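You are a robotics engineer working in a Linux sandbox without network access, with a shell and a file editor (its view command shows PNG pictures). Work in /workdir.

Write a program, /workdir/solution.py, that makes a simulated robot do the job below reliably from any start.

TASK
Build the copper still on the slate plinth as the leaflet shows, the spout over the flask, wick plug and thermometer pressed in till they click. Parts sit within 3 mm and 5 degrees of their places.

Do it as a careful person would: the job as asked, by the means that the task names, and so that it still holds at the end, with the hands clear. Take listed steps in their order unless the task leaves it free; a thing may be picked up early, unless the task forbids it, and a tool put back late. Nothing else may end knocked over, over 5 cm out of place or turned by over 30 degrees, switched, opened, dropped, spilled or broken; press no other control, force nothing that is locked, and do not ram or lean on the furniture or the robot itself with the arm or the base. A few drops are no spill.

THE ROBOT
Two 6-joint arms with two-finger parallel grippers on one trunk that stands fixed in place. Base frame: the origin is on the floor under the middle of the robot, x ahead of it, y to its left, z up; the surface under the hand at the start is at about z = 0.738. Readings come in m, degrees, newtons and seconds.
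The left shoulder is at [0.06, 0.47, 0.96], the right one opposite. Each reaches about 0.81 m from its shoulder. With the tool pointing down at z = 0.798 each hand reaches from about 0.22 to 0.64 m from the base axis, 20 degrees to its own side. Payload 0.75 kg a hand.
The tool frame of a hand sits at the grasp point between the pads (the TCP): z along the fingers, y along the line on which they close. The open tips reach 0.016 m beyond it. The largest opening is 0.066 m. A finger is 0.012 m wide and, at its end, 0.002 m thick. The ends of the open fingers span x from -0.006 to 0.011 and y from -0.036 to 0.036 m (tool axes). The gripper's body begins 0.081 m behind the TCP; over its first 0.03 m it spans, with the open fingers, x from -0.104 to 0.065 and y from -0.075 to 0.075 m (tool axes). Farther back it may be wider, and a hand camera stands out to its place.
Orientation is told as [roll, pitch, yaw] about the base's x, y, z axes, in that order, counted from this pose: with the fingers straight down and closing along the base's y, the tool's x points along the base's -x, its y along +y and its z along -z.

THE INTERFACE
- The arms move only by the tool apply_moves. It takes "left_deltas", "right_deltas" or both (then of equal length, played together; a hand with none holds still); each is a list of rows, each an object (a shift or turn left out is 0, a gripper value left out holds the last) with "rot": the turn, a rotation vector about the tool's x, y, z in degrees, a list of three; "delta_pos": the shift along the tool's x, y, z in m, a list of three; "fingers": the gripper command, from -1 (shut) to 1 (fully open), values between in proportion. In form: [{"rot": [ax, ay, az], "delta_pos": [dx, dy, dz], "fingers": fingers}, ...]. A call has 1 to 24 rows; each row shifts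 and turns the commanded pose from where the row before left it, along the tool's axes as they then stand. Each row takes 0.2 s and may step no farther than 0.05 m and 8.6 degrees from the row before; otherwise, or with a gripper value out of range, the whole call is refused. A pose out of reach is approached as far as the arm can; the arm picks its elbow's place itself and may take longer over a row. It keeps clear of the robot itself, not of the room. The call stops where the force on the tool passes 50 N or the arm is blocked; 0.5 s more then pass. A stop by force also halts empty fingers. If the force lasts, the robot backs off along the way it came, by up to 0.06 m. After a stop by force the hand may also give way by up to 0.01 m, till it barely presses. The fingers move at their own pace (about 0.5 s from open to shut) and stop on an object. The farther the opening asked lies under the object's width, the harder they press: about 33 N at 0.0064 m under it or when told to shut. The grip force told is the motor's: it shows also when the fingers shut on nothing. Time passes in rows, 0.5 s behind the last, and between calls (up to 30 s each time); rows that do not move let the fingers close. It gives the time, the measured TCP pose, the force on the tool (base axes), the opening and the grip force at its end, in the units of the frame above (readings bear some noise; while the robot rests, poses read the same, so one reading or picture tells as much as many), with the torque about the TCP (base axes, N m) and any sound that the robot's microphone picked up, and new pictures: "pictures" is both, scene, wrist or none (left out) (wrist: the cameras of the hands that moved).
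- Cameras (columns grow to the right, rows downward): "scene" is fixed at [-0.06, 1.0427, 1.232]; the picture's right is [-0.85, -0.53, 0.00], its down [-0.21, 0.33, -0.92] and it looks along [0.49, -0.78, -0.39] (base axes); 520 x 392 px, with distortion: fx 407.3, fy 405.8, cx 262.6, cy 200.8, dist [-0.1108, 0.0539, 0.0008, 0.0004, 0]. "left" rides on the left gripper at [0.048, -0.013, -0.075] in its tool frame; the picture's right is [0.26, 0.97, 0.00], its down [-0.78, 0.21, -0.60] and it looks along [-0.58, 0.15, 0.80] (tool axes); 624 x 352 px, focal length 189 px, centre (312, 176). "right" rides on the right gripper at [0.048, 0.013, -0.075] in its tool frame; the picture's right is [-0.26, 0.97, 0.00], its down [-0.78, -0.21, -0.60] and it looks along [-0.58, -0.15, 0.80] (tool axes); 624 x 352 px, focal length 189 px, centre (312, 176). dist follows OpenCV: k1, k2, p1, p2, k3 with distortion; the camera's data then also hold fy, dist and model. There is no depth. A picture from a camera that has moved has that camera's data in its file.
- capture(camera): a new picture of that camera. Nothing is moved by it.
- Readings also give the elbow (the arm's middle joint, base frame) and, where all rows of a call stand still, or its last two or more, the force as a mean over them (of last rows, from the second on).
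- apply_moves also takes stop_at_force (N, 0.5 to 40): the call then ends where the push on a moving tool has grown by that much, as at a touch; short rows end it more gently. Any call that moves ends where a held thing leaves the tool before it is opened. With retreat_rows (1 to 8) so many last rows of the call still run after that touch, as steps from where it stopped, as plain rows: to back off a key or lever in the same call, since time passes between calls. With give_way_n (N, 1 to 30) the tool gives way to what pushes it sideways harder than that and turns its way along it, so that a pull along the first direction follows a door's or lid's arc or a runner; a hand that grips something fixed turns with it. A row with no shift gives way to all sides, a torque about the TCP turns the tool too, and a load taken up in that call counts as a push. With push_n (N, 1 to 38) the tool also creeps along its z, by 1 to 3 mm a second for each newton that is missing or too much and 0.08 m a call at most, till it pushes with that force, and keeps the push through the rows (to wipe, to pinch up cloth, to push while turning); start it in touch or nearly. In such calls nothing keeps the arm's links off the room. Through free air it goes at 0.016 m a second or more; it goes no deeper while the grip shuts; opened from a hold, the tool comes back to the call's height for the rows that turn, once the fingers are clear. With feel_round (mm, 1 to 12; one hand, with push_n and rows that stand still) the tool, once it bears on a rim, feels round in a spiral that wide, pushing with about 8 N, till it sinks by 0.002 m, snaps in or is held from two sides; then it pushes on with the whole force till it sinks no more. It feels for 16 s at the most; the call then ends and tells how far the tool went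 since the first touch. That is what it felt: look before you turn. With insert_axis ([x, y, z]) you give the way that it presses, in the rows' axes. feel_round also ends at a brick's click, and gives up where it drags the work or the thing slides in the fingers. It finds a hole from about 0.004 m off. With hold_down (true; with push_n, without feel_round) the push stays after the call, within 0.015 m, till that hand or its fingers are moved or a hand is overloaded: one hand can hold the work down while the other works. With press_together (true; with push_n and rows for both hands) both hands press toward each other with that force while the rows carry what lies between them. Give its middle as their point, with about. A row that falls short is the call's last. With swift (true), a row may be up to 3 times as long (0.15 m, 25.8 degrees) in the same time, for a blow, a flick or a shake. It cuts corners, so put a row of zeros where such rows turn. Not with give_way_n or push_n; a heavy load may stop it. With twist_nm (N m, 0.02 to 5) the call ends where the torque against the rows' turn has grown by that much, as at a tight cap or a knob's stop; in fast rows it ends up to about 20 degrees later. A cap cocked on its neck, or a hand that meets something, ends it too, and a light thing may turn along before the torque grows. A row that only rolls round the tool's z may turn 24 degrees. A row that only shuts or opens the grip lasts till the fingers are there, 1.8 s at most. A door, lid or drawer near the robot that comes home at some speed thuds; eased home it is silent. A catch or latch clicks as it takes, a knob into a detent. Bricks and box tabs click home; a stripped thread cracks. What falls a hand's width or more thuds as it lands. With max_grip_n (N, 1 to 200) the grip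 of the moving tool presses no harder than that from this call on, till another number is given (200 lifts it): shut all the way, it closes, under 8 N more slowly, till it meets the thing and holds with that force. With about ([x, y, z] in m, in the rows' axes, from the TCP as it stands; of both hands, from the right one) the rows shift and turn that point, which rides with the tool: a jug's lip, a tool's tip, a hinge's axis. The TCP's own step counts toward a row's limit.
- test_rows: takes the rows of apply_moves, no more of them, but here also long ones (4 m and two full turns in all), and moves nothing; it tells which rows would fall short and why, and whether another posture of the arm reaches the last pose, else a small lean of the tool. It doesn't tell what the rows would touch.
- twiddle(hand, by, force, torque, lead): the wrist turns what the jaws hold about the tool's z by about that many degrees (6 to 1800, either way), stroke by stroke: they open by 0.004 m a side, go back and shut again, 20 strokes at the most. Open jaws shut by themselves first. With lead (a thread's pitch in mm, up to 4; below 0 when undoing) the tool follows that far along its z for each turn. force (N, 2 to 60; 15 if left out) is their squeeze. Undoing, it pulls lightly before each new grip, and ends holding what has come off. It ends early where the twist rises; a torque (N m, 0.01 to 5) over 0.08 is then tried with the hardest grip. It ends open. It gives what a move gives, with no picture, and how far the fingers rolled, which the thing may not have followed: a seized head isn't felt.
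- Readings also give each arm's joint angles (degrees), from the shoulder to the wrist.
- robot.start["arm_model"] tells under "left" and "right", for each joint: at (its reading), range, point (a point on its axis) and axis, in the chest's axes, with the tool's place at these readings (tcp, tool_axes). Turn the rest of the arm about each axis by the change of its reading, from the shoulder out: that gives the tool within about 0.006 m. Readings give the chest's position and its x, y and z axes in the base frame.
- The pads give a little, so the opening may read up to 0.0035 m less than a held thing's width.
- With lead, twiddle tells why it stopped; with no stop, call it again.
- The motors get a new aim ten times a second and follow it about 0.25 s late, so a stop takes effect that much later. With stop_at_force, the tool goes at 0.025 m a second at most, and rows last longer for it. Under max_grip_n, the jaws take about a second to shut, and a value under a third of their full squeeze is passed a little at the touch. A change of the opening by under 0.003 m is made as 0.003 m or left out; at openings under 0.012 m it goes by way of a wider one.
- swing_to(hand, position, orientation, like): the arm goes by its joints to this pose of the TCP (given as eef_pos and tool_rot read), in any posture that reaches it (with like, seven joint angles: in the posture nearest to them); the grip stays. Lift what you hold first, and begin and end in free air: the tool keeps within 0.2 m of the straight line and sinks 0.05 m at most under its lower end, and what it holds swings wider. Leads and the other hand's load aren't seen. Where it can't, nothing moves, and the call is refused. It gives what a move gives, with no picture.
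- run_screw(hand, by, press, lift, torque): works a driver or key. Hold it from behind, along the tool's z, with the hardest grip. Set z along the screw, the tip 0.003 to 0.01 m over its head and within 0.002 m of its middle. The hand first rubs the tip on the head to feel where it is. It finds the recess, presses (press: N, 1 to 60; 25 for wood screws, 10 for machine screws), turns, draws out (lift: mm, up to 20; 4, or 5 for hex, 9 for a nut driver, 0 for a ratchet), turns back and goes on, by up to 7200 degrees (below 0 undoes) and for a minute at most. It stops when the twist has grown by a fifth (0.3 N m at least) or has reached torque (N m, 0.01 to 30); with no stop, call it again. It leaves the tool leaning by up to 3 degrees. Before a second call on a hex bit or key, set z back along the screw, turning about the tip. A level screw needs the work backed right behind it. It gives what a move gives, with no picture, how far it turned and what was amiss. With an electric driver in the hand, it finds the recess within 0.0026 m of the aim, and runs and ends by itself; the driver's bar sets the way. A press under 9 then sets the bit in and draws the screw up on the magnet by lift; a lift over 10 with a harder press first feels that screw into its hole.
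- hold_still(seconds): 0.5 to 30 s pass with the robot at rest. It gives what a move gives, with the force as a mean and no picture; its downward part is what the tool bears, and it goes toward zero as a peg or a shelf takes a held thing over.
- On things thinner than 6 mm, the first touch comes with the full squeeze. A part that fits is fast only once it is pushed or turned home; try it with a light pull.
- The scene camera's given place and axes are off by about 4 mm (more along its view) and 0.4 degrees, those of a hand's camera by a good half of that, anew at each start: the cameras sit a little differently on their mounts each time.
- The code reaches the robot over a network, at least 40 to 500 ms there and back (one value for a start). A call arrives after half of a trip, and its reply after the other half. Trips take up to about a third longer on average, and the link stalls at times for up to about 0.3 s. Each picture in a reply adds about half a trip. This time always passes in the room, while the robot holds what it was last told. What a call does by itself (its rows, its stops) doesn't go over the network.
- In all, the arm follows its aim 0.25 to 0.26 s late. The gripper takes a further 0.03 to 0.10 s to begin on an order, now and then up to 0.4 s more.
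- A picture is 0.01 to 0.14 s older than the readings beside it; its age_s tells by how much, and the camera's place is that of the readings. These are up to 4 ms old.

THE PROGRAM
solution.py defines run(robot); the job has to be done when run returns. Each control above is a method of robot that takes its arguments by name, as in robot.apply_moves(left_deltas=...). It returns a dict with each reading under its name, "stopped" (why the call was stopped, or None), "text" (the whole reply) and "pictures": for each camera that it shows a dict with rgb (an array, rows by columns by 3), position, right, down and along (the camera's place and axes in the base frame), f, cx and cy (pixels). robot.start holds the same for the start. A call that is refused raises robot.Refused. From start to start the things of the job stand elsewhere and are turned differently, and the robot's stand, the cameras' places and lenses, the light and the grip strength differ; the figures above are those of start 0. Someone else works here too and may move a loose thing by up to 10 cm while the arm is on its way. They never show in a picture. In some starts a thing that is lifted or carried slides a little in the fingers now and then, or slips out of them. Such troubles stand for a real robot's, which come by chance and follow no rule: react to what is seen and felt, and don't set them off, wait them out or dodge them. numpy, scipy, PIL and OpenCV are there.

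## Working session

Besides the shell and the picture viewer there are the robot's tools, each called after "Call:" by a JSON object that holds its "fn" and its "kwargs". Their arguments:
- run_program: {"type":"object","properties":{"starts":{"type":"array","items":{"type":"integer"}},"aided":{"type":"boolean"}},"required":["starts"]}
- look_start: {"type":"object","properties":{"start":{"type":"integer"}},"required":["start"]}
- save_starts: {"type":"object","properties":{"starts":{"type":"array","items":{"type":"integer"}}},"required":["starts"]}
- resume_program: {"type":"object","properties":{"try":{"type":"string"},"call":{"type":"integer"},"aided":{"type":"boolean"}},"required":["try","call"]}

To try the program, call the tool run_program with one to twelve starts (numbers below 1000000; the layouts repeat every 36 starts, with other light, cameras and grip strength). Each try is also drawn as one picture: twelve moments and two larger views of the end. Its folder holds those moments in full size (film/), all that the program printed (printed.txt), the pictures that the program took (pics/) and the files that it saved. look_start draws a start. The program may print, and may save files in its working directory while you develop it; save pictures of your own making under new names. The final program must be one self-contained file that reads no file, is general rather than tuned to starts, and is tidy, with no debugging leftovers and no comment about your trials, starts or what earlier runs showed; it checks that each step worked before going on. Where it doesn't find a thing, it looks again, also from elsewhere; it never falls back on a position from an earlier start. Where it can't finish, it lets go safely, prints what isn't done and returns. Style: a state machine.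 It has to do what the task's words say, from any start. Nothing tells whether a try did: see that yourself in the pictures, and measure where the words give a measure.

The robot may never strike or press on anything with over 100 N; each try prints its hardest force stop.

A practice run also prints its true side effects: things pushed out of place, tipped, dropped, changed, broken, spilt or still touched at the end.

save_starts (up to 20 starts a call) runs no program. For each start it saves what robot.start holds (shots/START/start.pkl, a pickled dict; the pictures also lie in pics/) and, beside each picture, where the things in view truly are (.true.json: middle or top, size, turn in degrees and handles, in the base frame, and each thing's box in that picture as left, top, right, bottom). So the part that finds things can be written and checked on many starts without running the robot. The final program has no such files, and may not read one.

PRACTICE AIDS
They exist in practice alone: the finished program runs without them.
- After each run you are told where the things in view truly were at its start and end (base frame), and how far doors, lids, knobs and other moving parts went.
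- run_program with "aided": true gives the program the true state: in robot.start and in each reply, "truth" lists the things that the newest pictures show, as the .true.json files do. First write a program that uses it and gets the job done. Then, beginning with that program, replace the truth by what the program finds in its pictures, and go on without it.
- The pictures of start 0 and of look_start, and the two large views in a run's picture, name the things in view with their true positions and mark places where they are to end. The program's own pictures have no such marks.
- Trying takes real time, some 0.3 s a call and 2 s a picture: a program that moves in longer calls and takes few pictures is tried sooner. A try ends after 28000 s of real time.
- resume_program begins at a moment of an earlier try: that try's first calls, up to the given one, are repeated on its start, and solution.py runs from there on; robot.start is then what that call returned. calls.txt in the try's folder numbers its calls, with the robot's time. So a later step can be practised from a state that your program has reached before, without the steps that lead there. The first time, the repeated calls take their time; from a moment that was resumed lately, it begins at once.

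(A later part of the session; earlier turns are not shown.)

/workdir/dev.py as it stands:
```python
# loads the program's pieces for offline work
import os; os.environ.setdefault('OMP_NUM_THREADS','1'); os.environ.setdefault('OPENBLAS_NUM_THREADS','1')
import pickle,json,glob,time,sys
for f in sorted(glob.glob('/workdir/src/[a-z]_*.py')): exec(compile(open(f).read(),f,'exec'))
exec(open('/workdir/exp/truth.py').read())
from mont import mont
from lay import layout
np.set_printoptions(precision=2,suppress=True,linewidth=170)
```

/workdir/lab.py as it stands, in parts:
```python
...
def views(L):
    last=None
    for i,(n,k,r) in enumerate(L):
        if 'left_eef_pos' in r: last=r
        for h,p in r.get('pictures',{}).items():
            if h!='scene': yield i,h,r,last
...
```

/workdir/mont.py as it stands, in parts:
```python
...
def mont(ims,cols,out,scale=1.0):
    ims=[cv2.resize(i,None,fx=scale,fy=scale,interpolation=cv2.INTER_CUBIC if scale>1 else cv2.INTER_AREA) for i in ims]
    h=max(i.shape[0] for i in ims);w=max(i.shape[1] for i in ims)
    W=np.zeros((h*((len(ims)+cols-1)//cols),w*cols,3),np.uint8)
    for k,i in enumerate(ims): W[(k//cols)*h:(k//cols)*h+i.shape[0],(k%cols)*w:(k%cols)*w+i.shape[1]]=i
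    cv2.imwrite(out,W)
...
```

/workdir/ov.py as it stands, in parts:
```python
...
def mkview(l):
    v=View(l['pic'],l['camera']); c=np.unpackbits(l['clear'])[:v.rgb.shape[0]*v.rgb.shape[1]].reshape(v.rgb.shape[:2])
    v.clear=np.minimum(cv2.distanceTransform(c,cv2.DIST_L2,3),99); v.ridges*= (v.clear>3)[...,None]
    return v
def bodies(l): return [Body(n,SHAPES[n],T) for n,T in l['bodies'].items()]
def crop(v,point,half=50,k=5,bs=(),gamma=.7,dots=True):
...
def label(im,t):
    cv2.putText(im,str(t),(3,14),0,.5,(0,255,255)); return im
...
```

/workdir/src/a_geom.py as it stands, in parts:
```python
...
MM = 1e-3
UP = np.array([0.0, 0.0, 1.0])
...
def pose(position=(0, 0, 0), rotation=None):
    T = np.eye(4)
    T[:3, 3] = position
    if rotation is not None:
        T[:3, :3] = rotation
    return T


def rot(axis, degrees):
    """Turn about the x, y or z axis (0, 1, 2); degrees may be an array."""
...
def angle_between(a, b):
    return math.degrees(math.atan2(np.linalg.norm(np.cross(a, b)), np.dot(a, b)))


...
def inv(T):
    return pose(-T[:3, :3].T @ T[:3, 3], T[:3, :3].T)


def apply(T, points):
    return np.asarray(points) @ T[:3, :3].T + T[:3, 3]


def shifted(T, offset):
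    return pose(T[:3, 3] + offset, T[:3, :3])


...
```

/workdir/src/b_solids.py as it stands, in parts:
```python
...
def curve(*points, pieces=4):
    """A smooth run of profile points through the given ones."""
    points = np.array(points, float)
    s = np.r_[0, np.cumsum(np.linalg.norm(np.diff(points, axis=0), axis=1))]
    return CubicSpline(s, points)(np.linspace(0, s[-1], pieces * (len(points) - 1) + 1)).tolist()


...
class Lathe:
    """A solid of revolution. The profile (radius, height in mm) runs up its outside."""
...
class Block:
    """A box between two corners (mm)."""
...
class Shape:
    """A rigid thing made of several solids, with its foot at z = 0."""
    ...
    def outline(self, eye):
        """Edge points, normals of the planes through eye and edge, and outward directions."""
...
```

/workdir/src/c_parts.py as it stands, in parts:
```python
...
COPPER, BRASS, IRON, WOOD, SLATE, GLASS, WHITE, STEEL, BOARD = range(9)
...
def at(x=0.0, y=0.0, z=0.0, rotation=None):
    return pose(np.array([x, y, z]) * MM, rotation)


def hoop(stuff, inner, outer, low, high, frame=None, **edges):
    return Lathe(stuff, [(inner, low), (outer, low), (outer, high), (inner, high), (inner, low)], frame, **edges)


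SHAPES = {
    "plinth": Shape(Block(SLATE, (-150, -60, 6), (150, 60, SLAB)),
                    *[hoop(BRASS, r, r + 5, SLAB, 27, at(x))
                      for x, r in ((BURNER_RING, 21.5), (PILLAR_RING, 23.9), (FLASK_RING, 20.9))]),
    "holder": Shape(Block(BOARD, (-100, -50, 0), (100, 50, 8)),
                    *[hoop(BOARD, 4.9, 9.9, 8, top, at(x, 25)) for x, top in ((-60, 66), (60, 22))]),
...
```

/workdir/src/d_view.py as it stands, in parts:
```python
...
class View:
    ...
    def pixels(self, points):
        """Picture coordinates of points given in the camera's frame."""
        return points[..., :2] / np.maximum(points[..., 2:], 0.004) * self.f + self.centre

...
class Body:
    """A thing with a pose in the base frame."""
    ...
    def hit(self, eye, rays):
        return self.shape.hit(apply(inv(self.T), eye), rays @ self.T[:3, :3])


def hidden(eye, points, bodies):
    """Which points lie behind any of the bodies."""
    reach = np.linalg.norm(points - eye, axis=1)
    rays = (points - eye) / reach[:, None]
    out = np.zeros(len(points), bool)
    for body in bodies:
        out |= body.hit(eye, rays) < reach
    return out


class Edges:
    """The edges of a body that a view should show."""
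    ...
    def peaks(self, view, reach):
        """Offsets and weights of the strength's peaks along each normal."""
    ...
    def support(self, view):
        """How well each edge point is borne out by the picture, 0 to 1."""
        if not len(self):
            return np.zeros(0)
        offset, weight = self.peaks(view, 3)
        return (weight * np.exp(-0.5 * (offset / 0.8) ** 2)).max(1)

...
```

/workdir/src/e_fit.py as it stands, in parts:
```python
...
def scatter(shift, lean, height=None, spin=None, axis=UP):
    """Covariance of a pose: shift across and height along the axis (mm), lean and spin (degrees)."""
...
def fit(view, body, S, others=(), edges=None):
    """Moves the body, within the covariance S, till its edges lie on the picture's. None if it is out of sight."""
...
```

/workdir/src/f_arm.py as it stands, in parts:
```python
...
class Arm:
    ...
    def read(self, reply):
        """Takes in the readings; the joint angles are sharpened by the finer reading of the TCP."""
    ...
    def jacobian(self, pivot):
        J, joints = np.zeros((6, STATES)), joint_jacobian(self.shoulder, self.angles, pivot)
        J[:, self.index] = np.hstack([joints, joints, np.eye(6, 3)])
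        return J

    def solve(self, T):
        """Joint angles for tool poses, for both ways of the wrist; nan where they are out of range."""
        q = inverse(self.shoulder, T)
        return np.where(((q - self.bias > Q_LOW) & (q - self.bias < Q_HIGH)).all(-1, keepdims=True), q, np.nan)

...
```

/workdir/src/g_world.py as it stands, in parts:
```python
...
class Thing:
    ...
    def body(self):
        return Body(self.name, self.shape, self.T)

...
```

View /workdir/v/o.png

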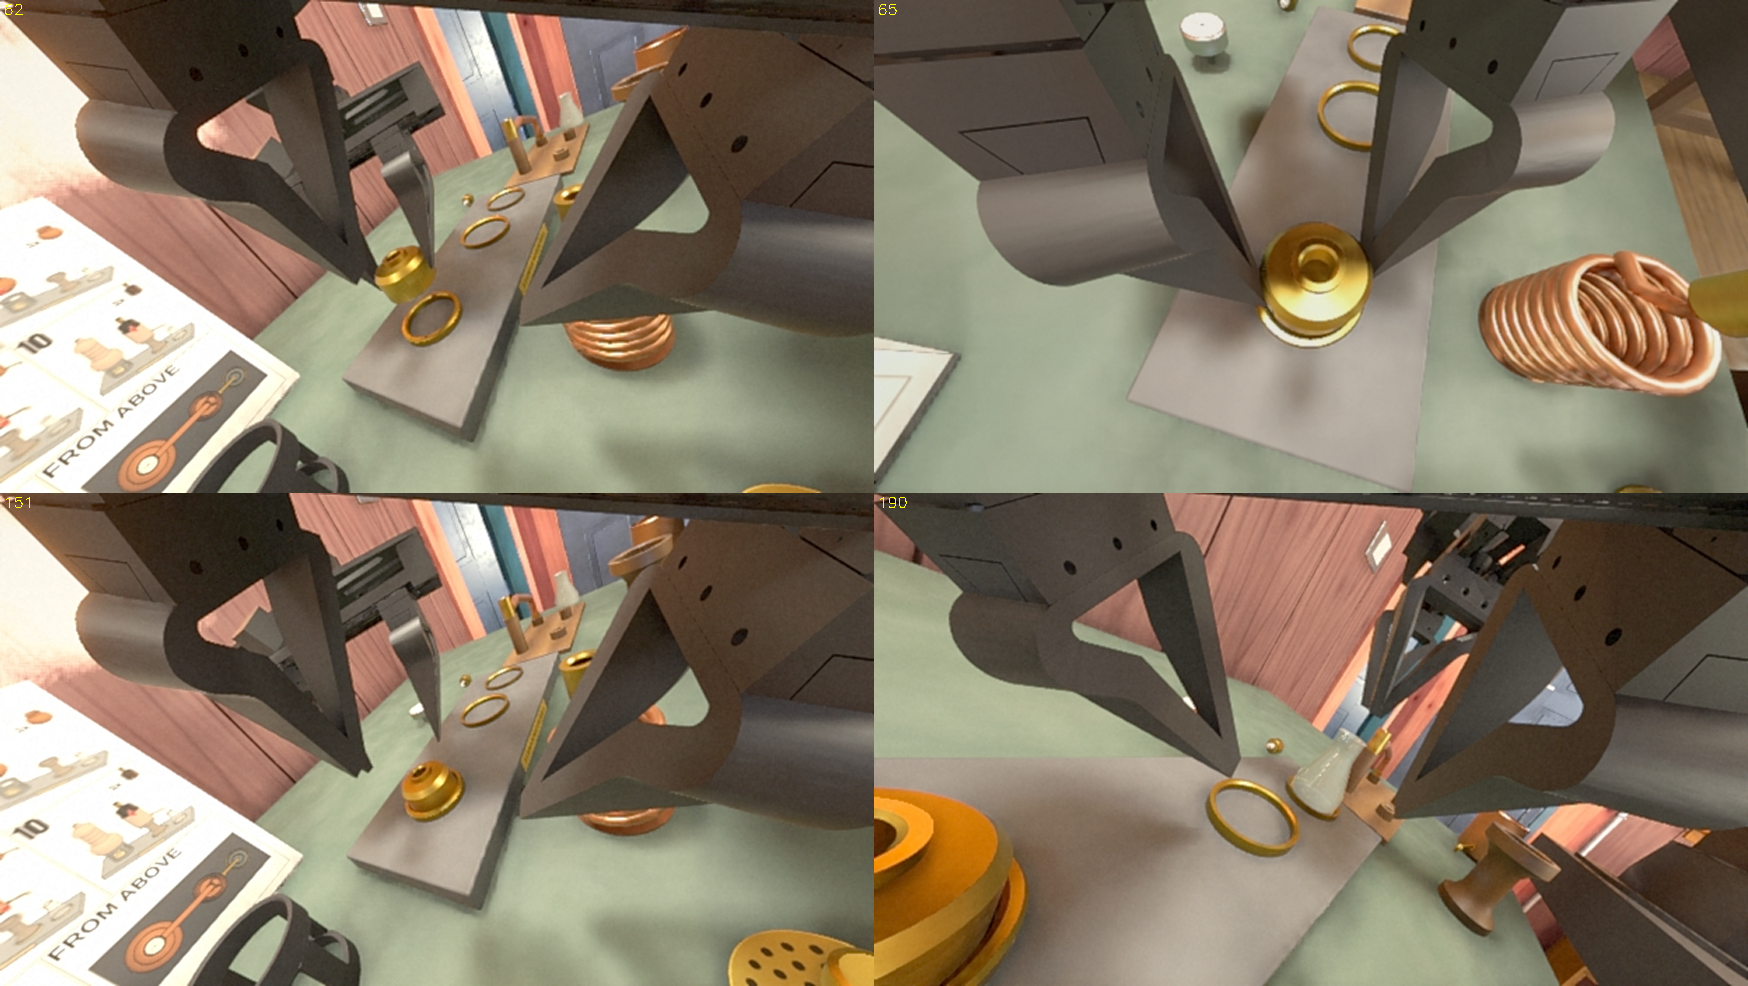

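View /workdir/v/o2.png

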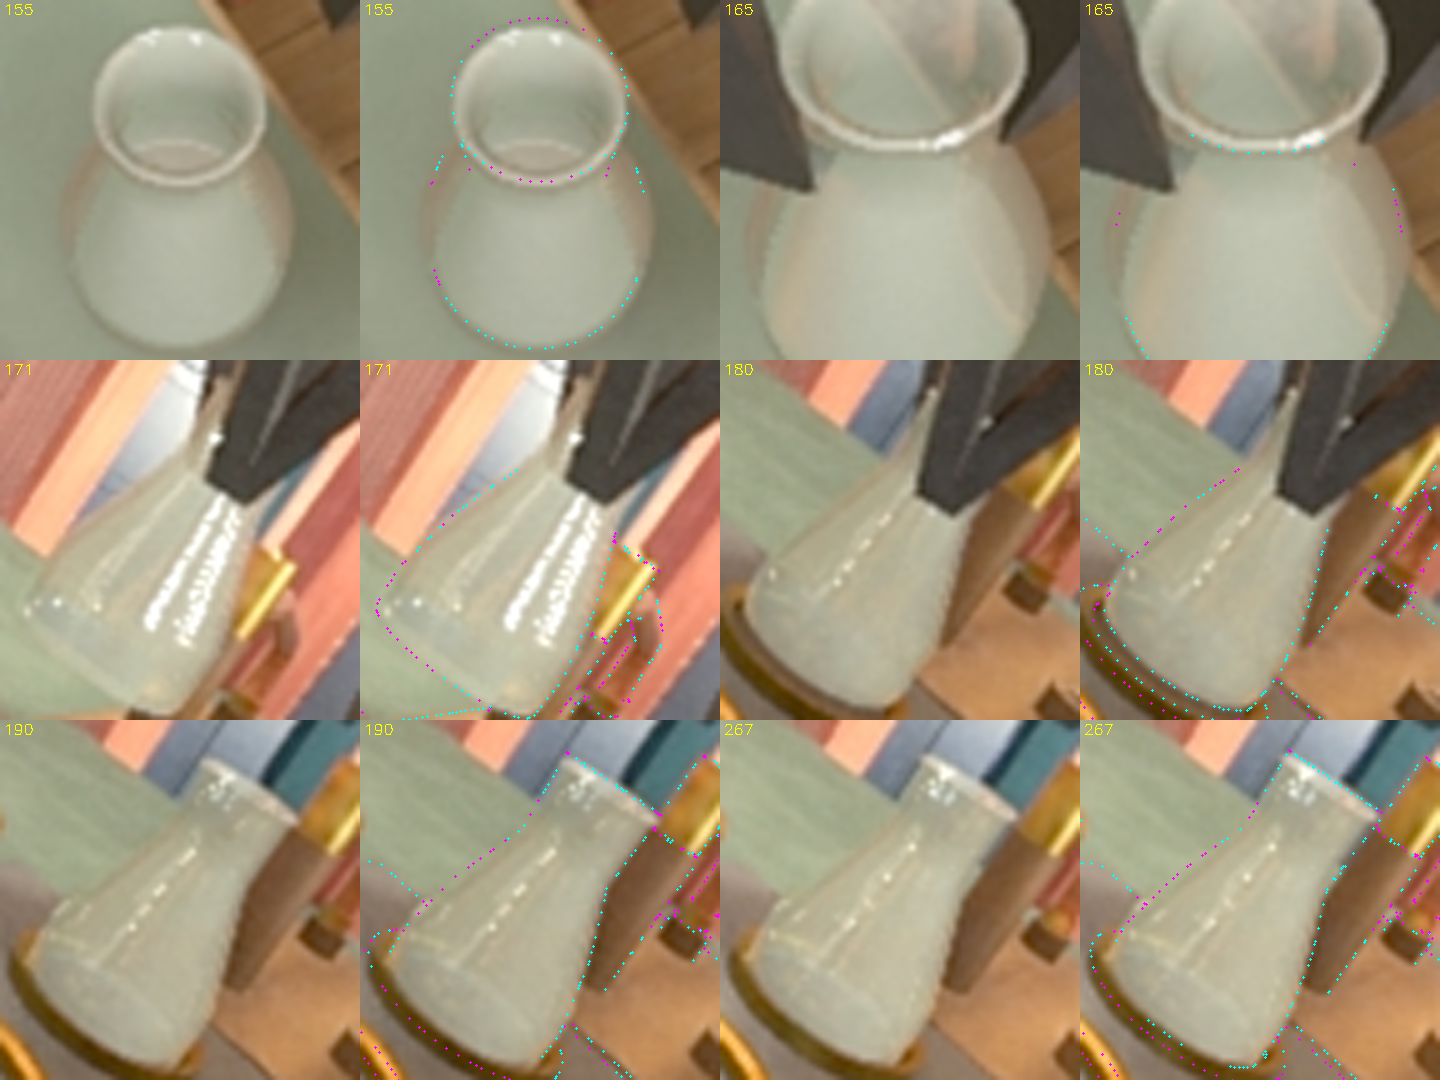

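```bash
cd /workdir && cat > sf.py <<'EOF'
# parametric shape fitting over logged looks
from ov import *
import re
def gather(runs,name,maxd=0.3,mincount=40,states=None,every=1,skip=lambda r,l:False):
    out=[]
    for r in runs:
      for f in sorted(glob.glob(f'runs/{r}*/looks.pkl')):
        last={}
        for l in pickle.load(open(f,'rb')):
            if name not in l['bodies'] or (states and l['state'] not in states) or skip(f,l): continue
            T=l['bodies'][name]; rel=inv(l['camera'])@T; mid=apply(rel,SHAPES[name].middle)
            if np.linalg.norm(mid)>maxd or mid[2]<0.02 and name!='plinth': continue
            if any(np.linalg.norm(rel[:3,3]-o[:3,3])<.008 and angle_between(rel[:3,2],o[:3,2])<4 for o in last.get(l['hand'],[])): continue
            v=mkview(l); bs=[b for b in bodies(l) if b.name!=name]
            if len(Edges(v,Body(name,SHAPES[name],T),bs))<mincount: continue
            last.setdefault(l['hand'],[]).append(rel)
            out.append([v,T.copy(),bs,T.copy(),(f.split('/')[1][:3],l['n'])])
    return out[::every]
def parse(expr):
    """numbers written as [name=value] are free; a later [name] repeats it"""
    p={k:float(v) for k,v in re.findall(r'\{(\w+)=([-\d.]+)\}',expr)}
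    code=re.sub(r'\{(\w+)(=[-\d.]+)?\}',r'p["\1"]',expr)
    return p,(lambda p: eval(code,globals()|{'p':p}))
def show(expr,p): return re.sub(r'\{(\w+)(=[-\d.]+)?\}',lambda m:f'{p[m.group(1)]:.1f}'.replace('.0','') if abs(p[m.group(1)]-round(p[m.group(1)]))<.05 else f'{p[m.group(1)]:.1f}',expr)
def fitshape(name,expr,views,iters=6,S=scatter(1.5,1.0),sig0=2.0,verbose=True):
    p,fn=parse(expr); keys=list(p); p0=np.array([p[k] for k in keys]); x=p0.copy(); prior=np.linalg.inv(S)
    for it in range(iters):
        p=dict(zip(keys,x)); shape=fn(p); ds=[fn(p|{k:p[k]+.3}) for k in keys]
        H=np.eye(len(x))/sig0**2; g=-(x-p0)/sig0**2; sup=[]; sigma=[1.4,1.1,.9,.7][min(it,3)]
        for w in views:
            v,T,bs,T0,_=w
            m=fit(v,Body(name,shape,T0),S,bs)
            if m is None or m.support<.25: continue
            w[1]=m.body.T; e=Edges(v,m.body,bs)
            if len(e)<20: continue
            sup.append(m.support); B=inv(m.body.T); eye=apply(B,v.camera[:3,3]); P=apply(B,e.points); A=e.across@m.body.T[:3,:3]
            Jp=np.zeros((len(e),len(x)))
            for k,d in enumerate(ds):
                q,a,_=d.outline(eye); dist,i=cKDTree(np.c_[q,a*.001]).query(np.c_[P,A*.001])
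                Jp[:,k]=np.clip(((q[i]-P)*(A+a[i])/2).sum(1)/.3,-1.5e-3,1.5e-3)*e.gain*(dist<.002)
            J=e.jacobian(m.body.middle); off,wt=e.peaks(v,3.5); wt=wt*np.exp(-.5*(off/sigma)**2); wt/=(wt.sum(1,keepdims=True)+.15)*3*sigma**2
            W=wt.sum(1); r=(wt*off).sum(1)
            Hpp=J.T@(J*W[:,None])+prior; Hpx=J.T@(Jp*W[:,None]); gp=J.T@r-prior@m.step
            H+=Jp.T@(Jp*W[:,None])-Hpx.T@np.linalg.solve(Hpp,Hpx); g+=Jp.T@r-Hpx.T@np.linalg.solve(Hpp,gp)
        x=x+np.clip(1.4*np.linalg.solve(H,g),-1,1)
        if verbose and it in(0,iters-1): print(name,it,len(sup),'support %.3f'%np.mean(sup))
    sd=np.sqrt(np.diag(np.linalg.inv(H))); p=dict(zip(keys,x))
    print('  ',' '.join(f'{k}={a:.2f}({s:.2f})' for k,a,s in zip(keys,x,sd)))
    return fn(p),p
def sheet(name,shape,views,out='v/o.png',n=12,px=400,both=False,point=None,span=None):
    ims=[]
    for v,T,bs,_,tag in [views[i] for i in np.linspace(0,len(views)-1,min(n,len(views))).astype(int)]:
        b=Body(name,shape,T); c=b.middle if point is None else apply(T,point); d=max(apply(inv(v.camera),c)[2],.03)
        half=int(np.clip(v.f*(span or shape.radius)/d*1.15,14,170)); k=px/(2*half)
        for dots in ([False,True] if both else [True]):
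            im=crop(v,c,half,k,[],dots=False)[::-1,::-1].copy()
            if dots:
                e=Edges(v,b,bs,cell=1.6); x,y=np.round(v.pixels(apply(inv(v.camera),c))).astype(int)
                for (a,cc),q in zip((e.uv-[x-half,y-half]+.5)*k-.5,e.support(v)): cv2.circle(im,(int(round(a)),int(round(cc))),1,(255,255,0) if q>.4 else (255,0,255),-1)
            ims.append(label(im[::-1,::-1].copy(),tag))
    mont(ims,1600//px,out)
EOF
cat > s1.py <<'EOF'
from sf import *
V=gather(['013'],'plinth',.35); print(len(V))
ex='''Shape(Block(SLATE,(-{a=150},-{b=60},{z0=1}),({a},{b},20)),*[hoop(BRASS,r,ro,20,{t=27},at(x)) for x,r,ro in (({x1=-85},{r1=21.5},{o1=26.5}),({x2=35},{r2=23.9},{o2=28.9}),({x3=107},{r3=21},{o3=26}))])'''
for w in V: w[3]=shifted(w[3],.002*UP)
s,p=fitshape('plinth',ex,V,8); sheet('plinth',s,V,n=8,both=True,point=np.array([-.085,0,.024]),span=.04)
EOF
time python s1.py
```

```text
35
plinth 0 35 support 0.580
plinth 7 35 support 0.653
   a=149.86(0.17) b=59.62(0.07) z0=0.42(0.07) t=25.94(0.06) x1=-85.04(0.12) r1=21.17(0.08) o1=25.93(0.06) x2=35.24(0.09) r2=25.15(0.05) o2=28.37(0.05) x3=108.46(0.14) r3=22.26(0.06) o3=25.23(0.05)
real	0m17.129s
user	0m16.664s
sys	0m0.489s
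```

View /workdir/v/o.png

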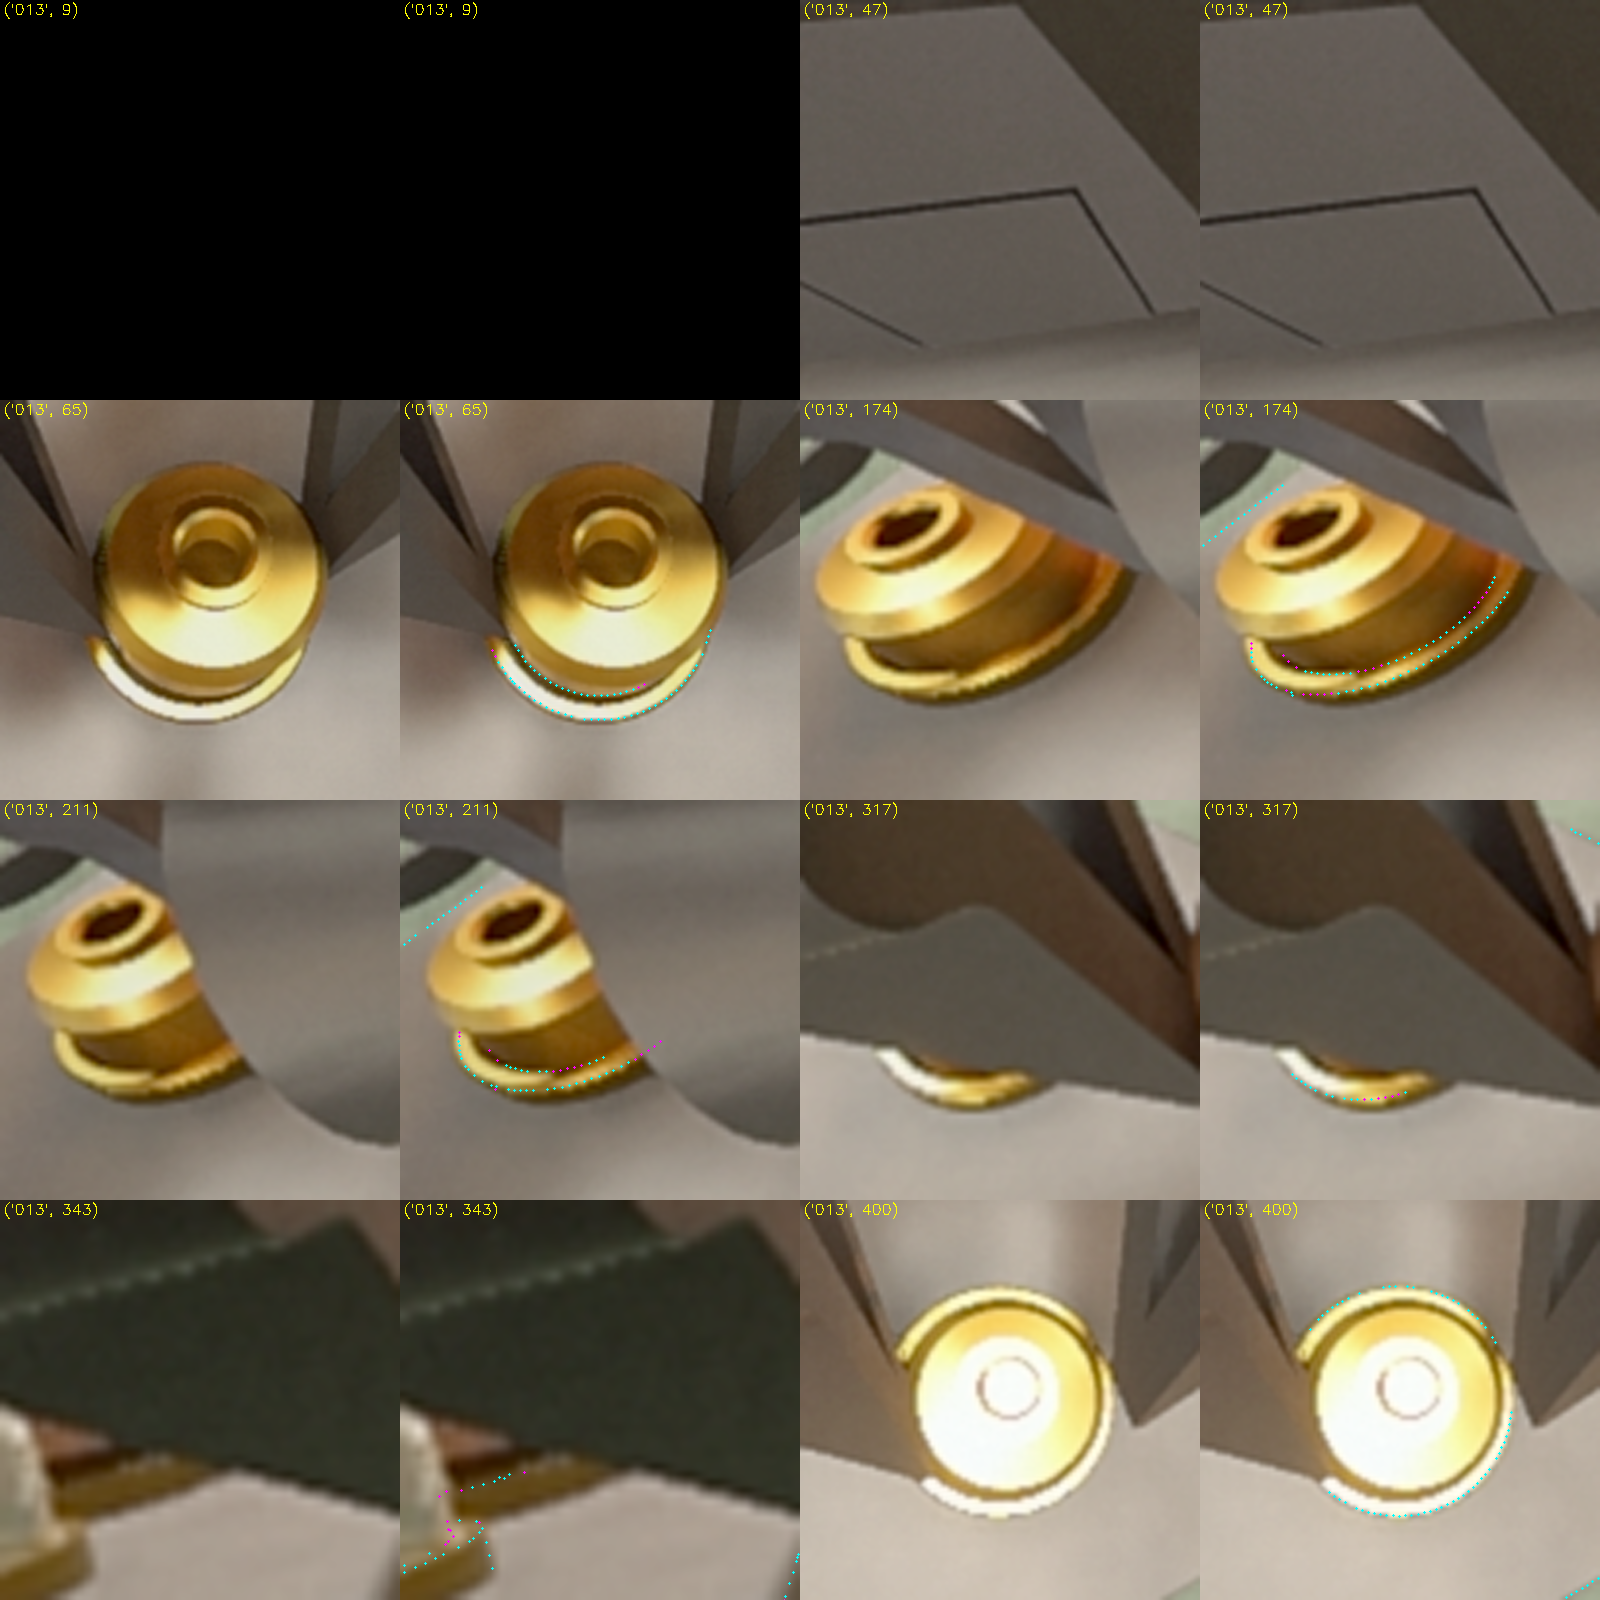

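```bash
cd /workdir && python - <<'EOF'
import re
s=open('src/d_view.py').read()
s=s.replace("out |= body.hit(eye, rays) < reach\n","out |= body.hit(eye, rays) < reach - 0.8 * MM\n")
open('src/d_view.py','w').write(s)
EOF
cat > s1.py <<'EOF'
from sf import *
V=gather(['013'],'plinth',.35); print(len(V))
ex='''Shape(Block(SLATE,(-{a=150},-{b=60},{z0=1}),({a},{b},20)),*[hoop(BRASS,r,ro,20,{t=27},at(x)) for x,r,ro in (({x1=-85},{r1=22},{o1=26}),({x2=35},{r2=25},{o2=28.4}),({x3=108},{r3=22},{o3=25.3}))])'''
for w in V: w[3]=shifted(w[3],.002*UP)
s,p=fitshape('plinth',ex,V,8)
V=gather(['013'],'burner',.2); print(len(V))
ex='''Shape(Lathe(BRASS,[(0,0),({r0=20},0),({r1=21},{z1=17.5}),({r2=18.5},{z2=21}),({r3=9.4},{z3=24.5}),({r3},28),({r4=6.1},28),({r5=5},27),({r5},{z5=16}),(0,{z5})]))'''
s,p=fitshape('burner',ex,V,8); sheet('burner',s,V,n=8,both=True)
EOF
time python s1.py
```

```text
35
plinth 0 35 support 0.567
plinth 7 35 support 0.630
   a=150.25(0.17) b=59.72(0.07) z0=0.50(0.07) t=25.64(0.05) x1=-85.57(0.11) r1=22.41(0.06) o1=25.71(0.05) x2=35.62(0.08) r2=25.41(0.05) o2=28.21(0.04) x3=108.97(0.14) r3=22.44(0.05) o3=25.07(0.04)
9
burner 0 9 support 0.586
burner 7 9 support 0.660
   r0=20.02(0.15) r1=21.02(0.10) z1=17.57(0.23) r2=18.32(0.09) z2=22.78(0.17) r3=9.48(0.07) z3=23.83(0.29) r4=7.16(0.07) r5=5.70(0.08) z5=16.03(0.61)
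real	0m19.204s
user	0m18.526s
sys	0m0.726s
```

View /workdir/v/o.png

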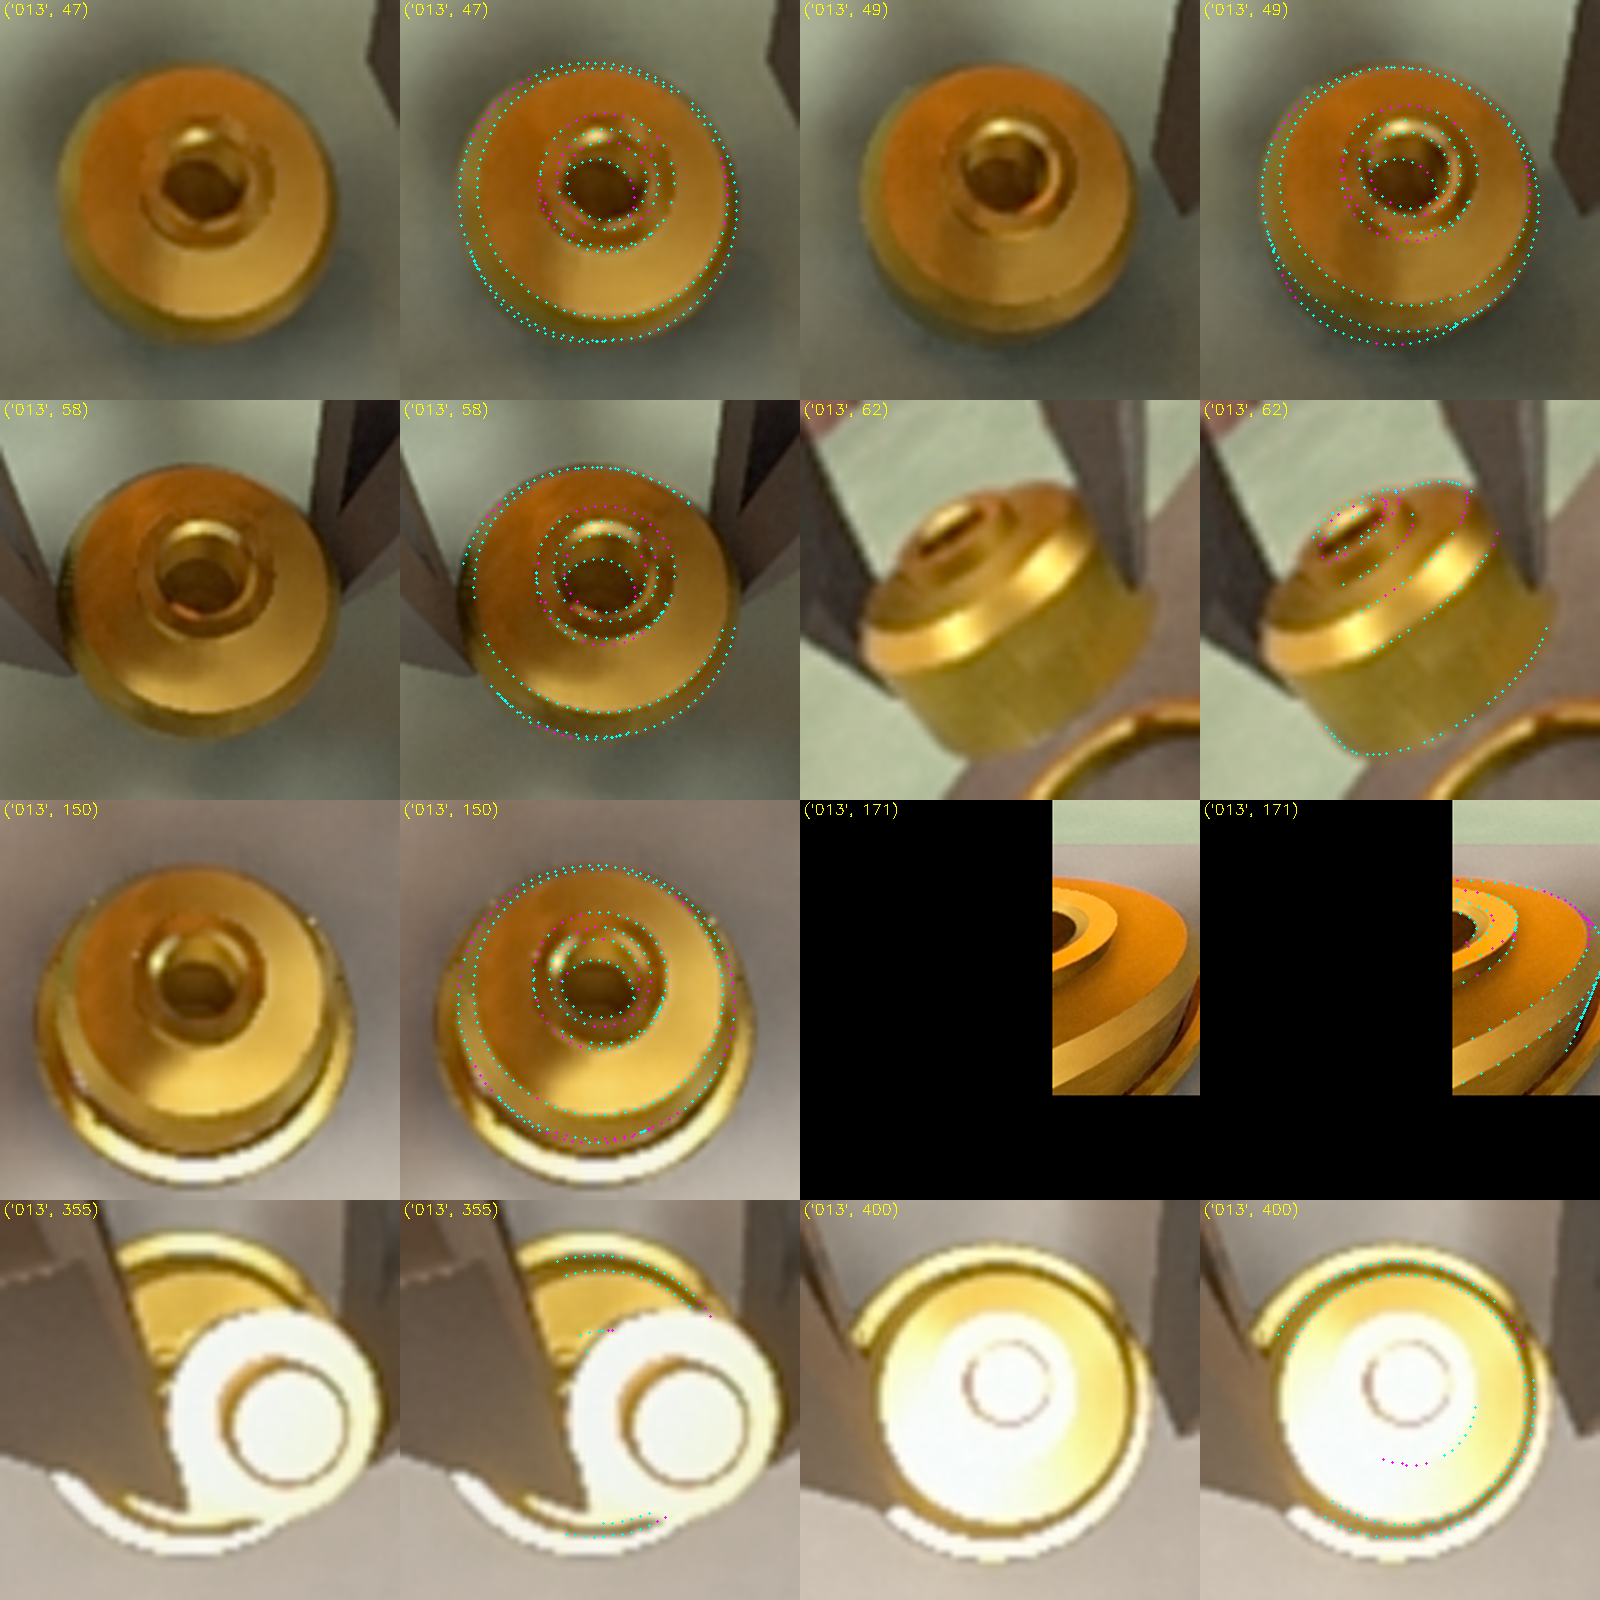

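```bash
cd /workdir && cat > s1.py <<'EOF'
from sf import *
V=gather(['013'],'flask',.2); print(len(V))
for w in V:
    if w[4][1] in (190,230,267): w[3]=pose(w[3][:3,3])
ex='''Shape(Lathe(GLASS,[(0,0),({r0=19},0),({r1=21},{z1=3}),({r1},{z2=10}),({r3=11},{z3=44}),({r3},{z4=59}),({r4=12.5},{z4}),({r4},62),({r5=10.3},62),({r5},50),(0,50)]))'''
s,p=fitshape('flask',ex,V,8,S=scatter(1.5,1.)); sheet('flask',s,V,n=8,both=True)
V=gather(['013'],'wick',.2,20); print(len(V))
for w in V: w[3]=w[3]@at(z=26,rotation=rot(0,180))
ex='''Shape(Lathe(BRASS,[(0,0),({r0=4.5},0),({r1=5.5},{z0=1.5}),({r1},{z1=9}),(9.5,{z1}),(9.5,{z2=18}),(0,{z2})]),Lathe(WHITE,[(0,{z2}),({r3=3},{z2}),({r3},26),(0,26)]),spacing=1.5)'''
s,p=fitshape('wick',ex,V,8,S=scatter(2,3)); sheet('wick',s,V,'v/o2.png',n=8,both=True)
EOF
time python s1.py
```

```text
11
flask 0 11 support 0.413
flask 7 11 support 0.556
   r0=19.00(2.00) r1=21.33(0.12) z1=1.82(0.84) z2=14.71(0.74) r3=12.31(0.04) z3=41.45(0.90) z4=62.09(0.13) r4=12.43(0.05) r5=12.41(0.05)
4
wick 0 4 support 0.560
wick 7 4 support 0.604
   r0=4.98(0.10) r1=5.87(0.10) z0=1.46(0.15) z1=8.37(0.42) z2=16.88(0.85) r3=3.00(2.00)
real	0m4.515s
user	0m4.173s
sys	0m0.311s
```

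View /workdir/v/o.png

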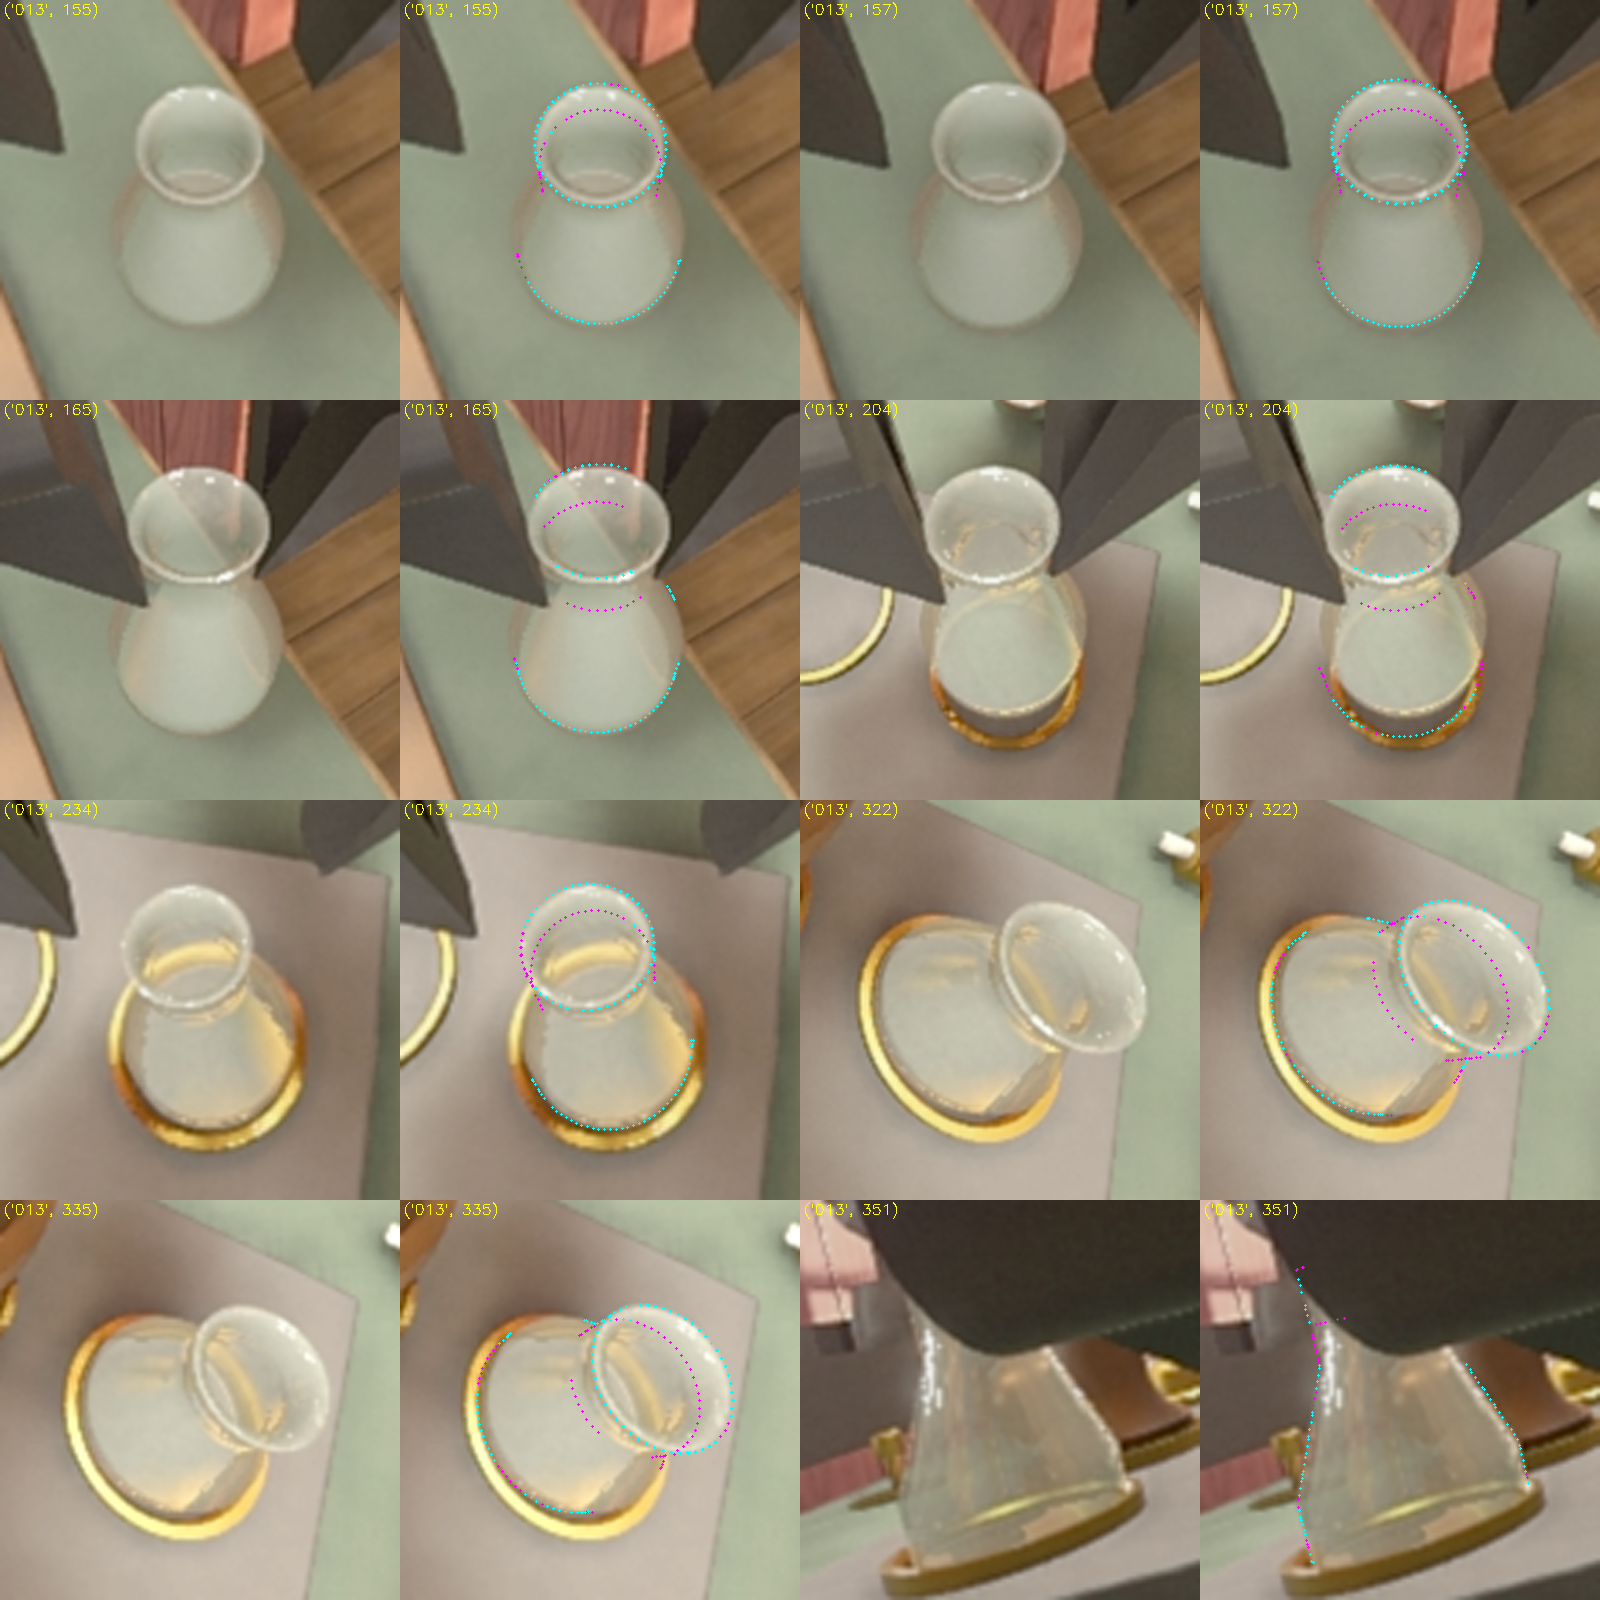

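View /workdir/v/o2.png

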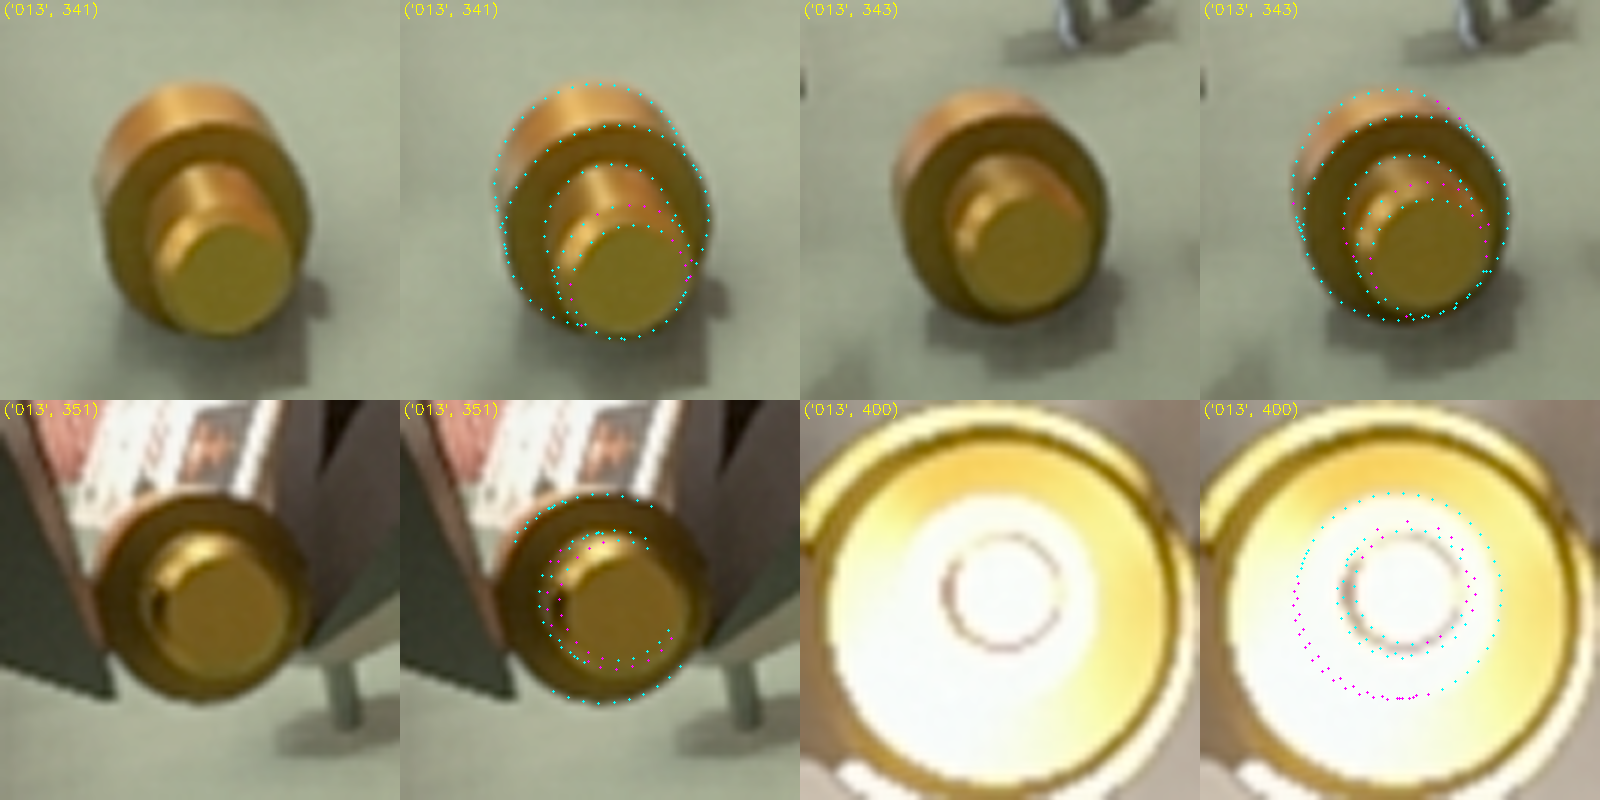

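```bash
cd /workdir && cat > s1.py <<'EOF'
from sf import *
V=gather(['013'],'flask',.2); print(len(V))
for w in V:
    if w[4][1] in (190,230,267): w[3]=pose(w[3][:3,3])
ex='''Shape(Lathe(GLASS,[(0,0),*curve(({r0=20.5},0),({r1=21},7),({r2=20.5},15),({r3=16},29),({r4=11.5},43),({r5=11},52),({r6=12.5},62),pieces=4),(0,62)]))'''
s,p=fitshape('flask',ex,V,8,S=scatter(1.5,1.))
L=pickle.load(open('runs/013_start18/looks.pkl','rb')); ims=[]
for l in L:
    if l['n'] in (9,12,15,18,28,43):
        v=mkview(l); im=cv2.resize((255*(v.rgb[:,:,::-1]/255.)**.8).astype(np.uint8),None,fx=1.3,fy=1.3)
        for b in bodies(l):
          if b.name in('leaflet','holder'):
            e=Edges(v,b)
            for (x,y),q in zip((e.uv+.5)*1.3-.5,e.support(v)): cv2.circle(im,(int(x),int(y)),1,(255,255,0) if q>.4 else (255,0,255),-1)
        ims.append(label(im[::-1,::-1].copy(),l['n']))
mont(ims,2,'v/o.png')
EOF
time python s1.py
```

```text
11
flask 0 11 support 0.641
flask 7 11 support 0.681
   r0=20.35(0.23) r1=21.25(0.18) r2=20.96(0.10) r3=16.21(0.29) r4=11.83(0.25) r5=11.39(0.20) r6=12.36(0.07)
real	0m3.049s
user	0m2.763s
sys	0m0.267s
```

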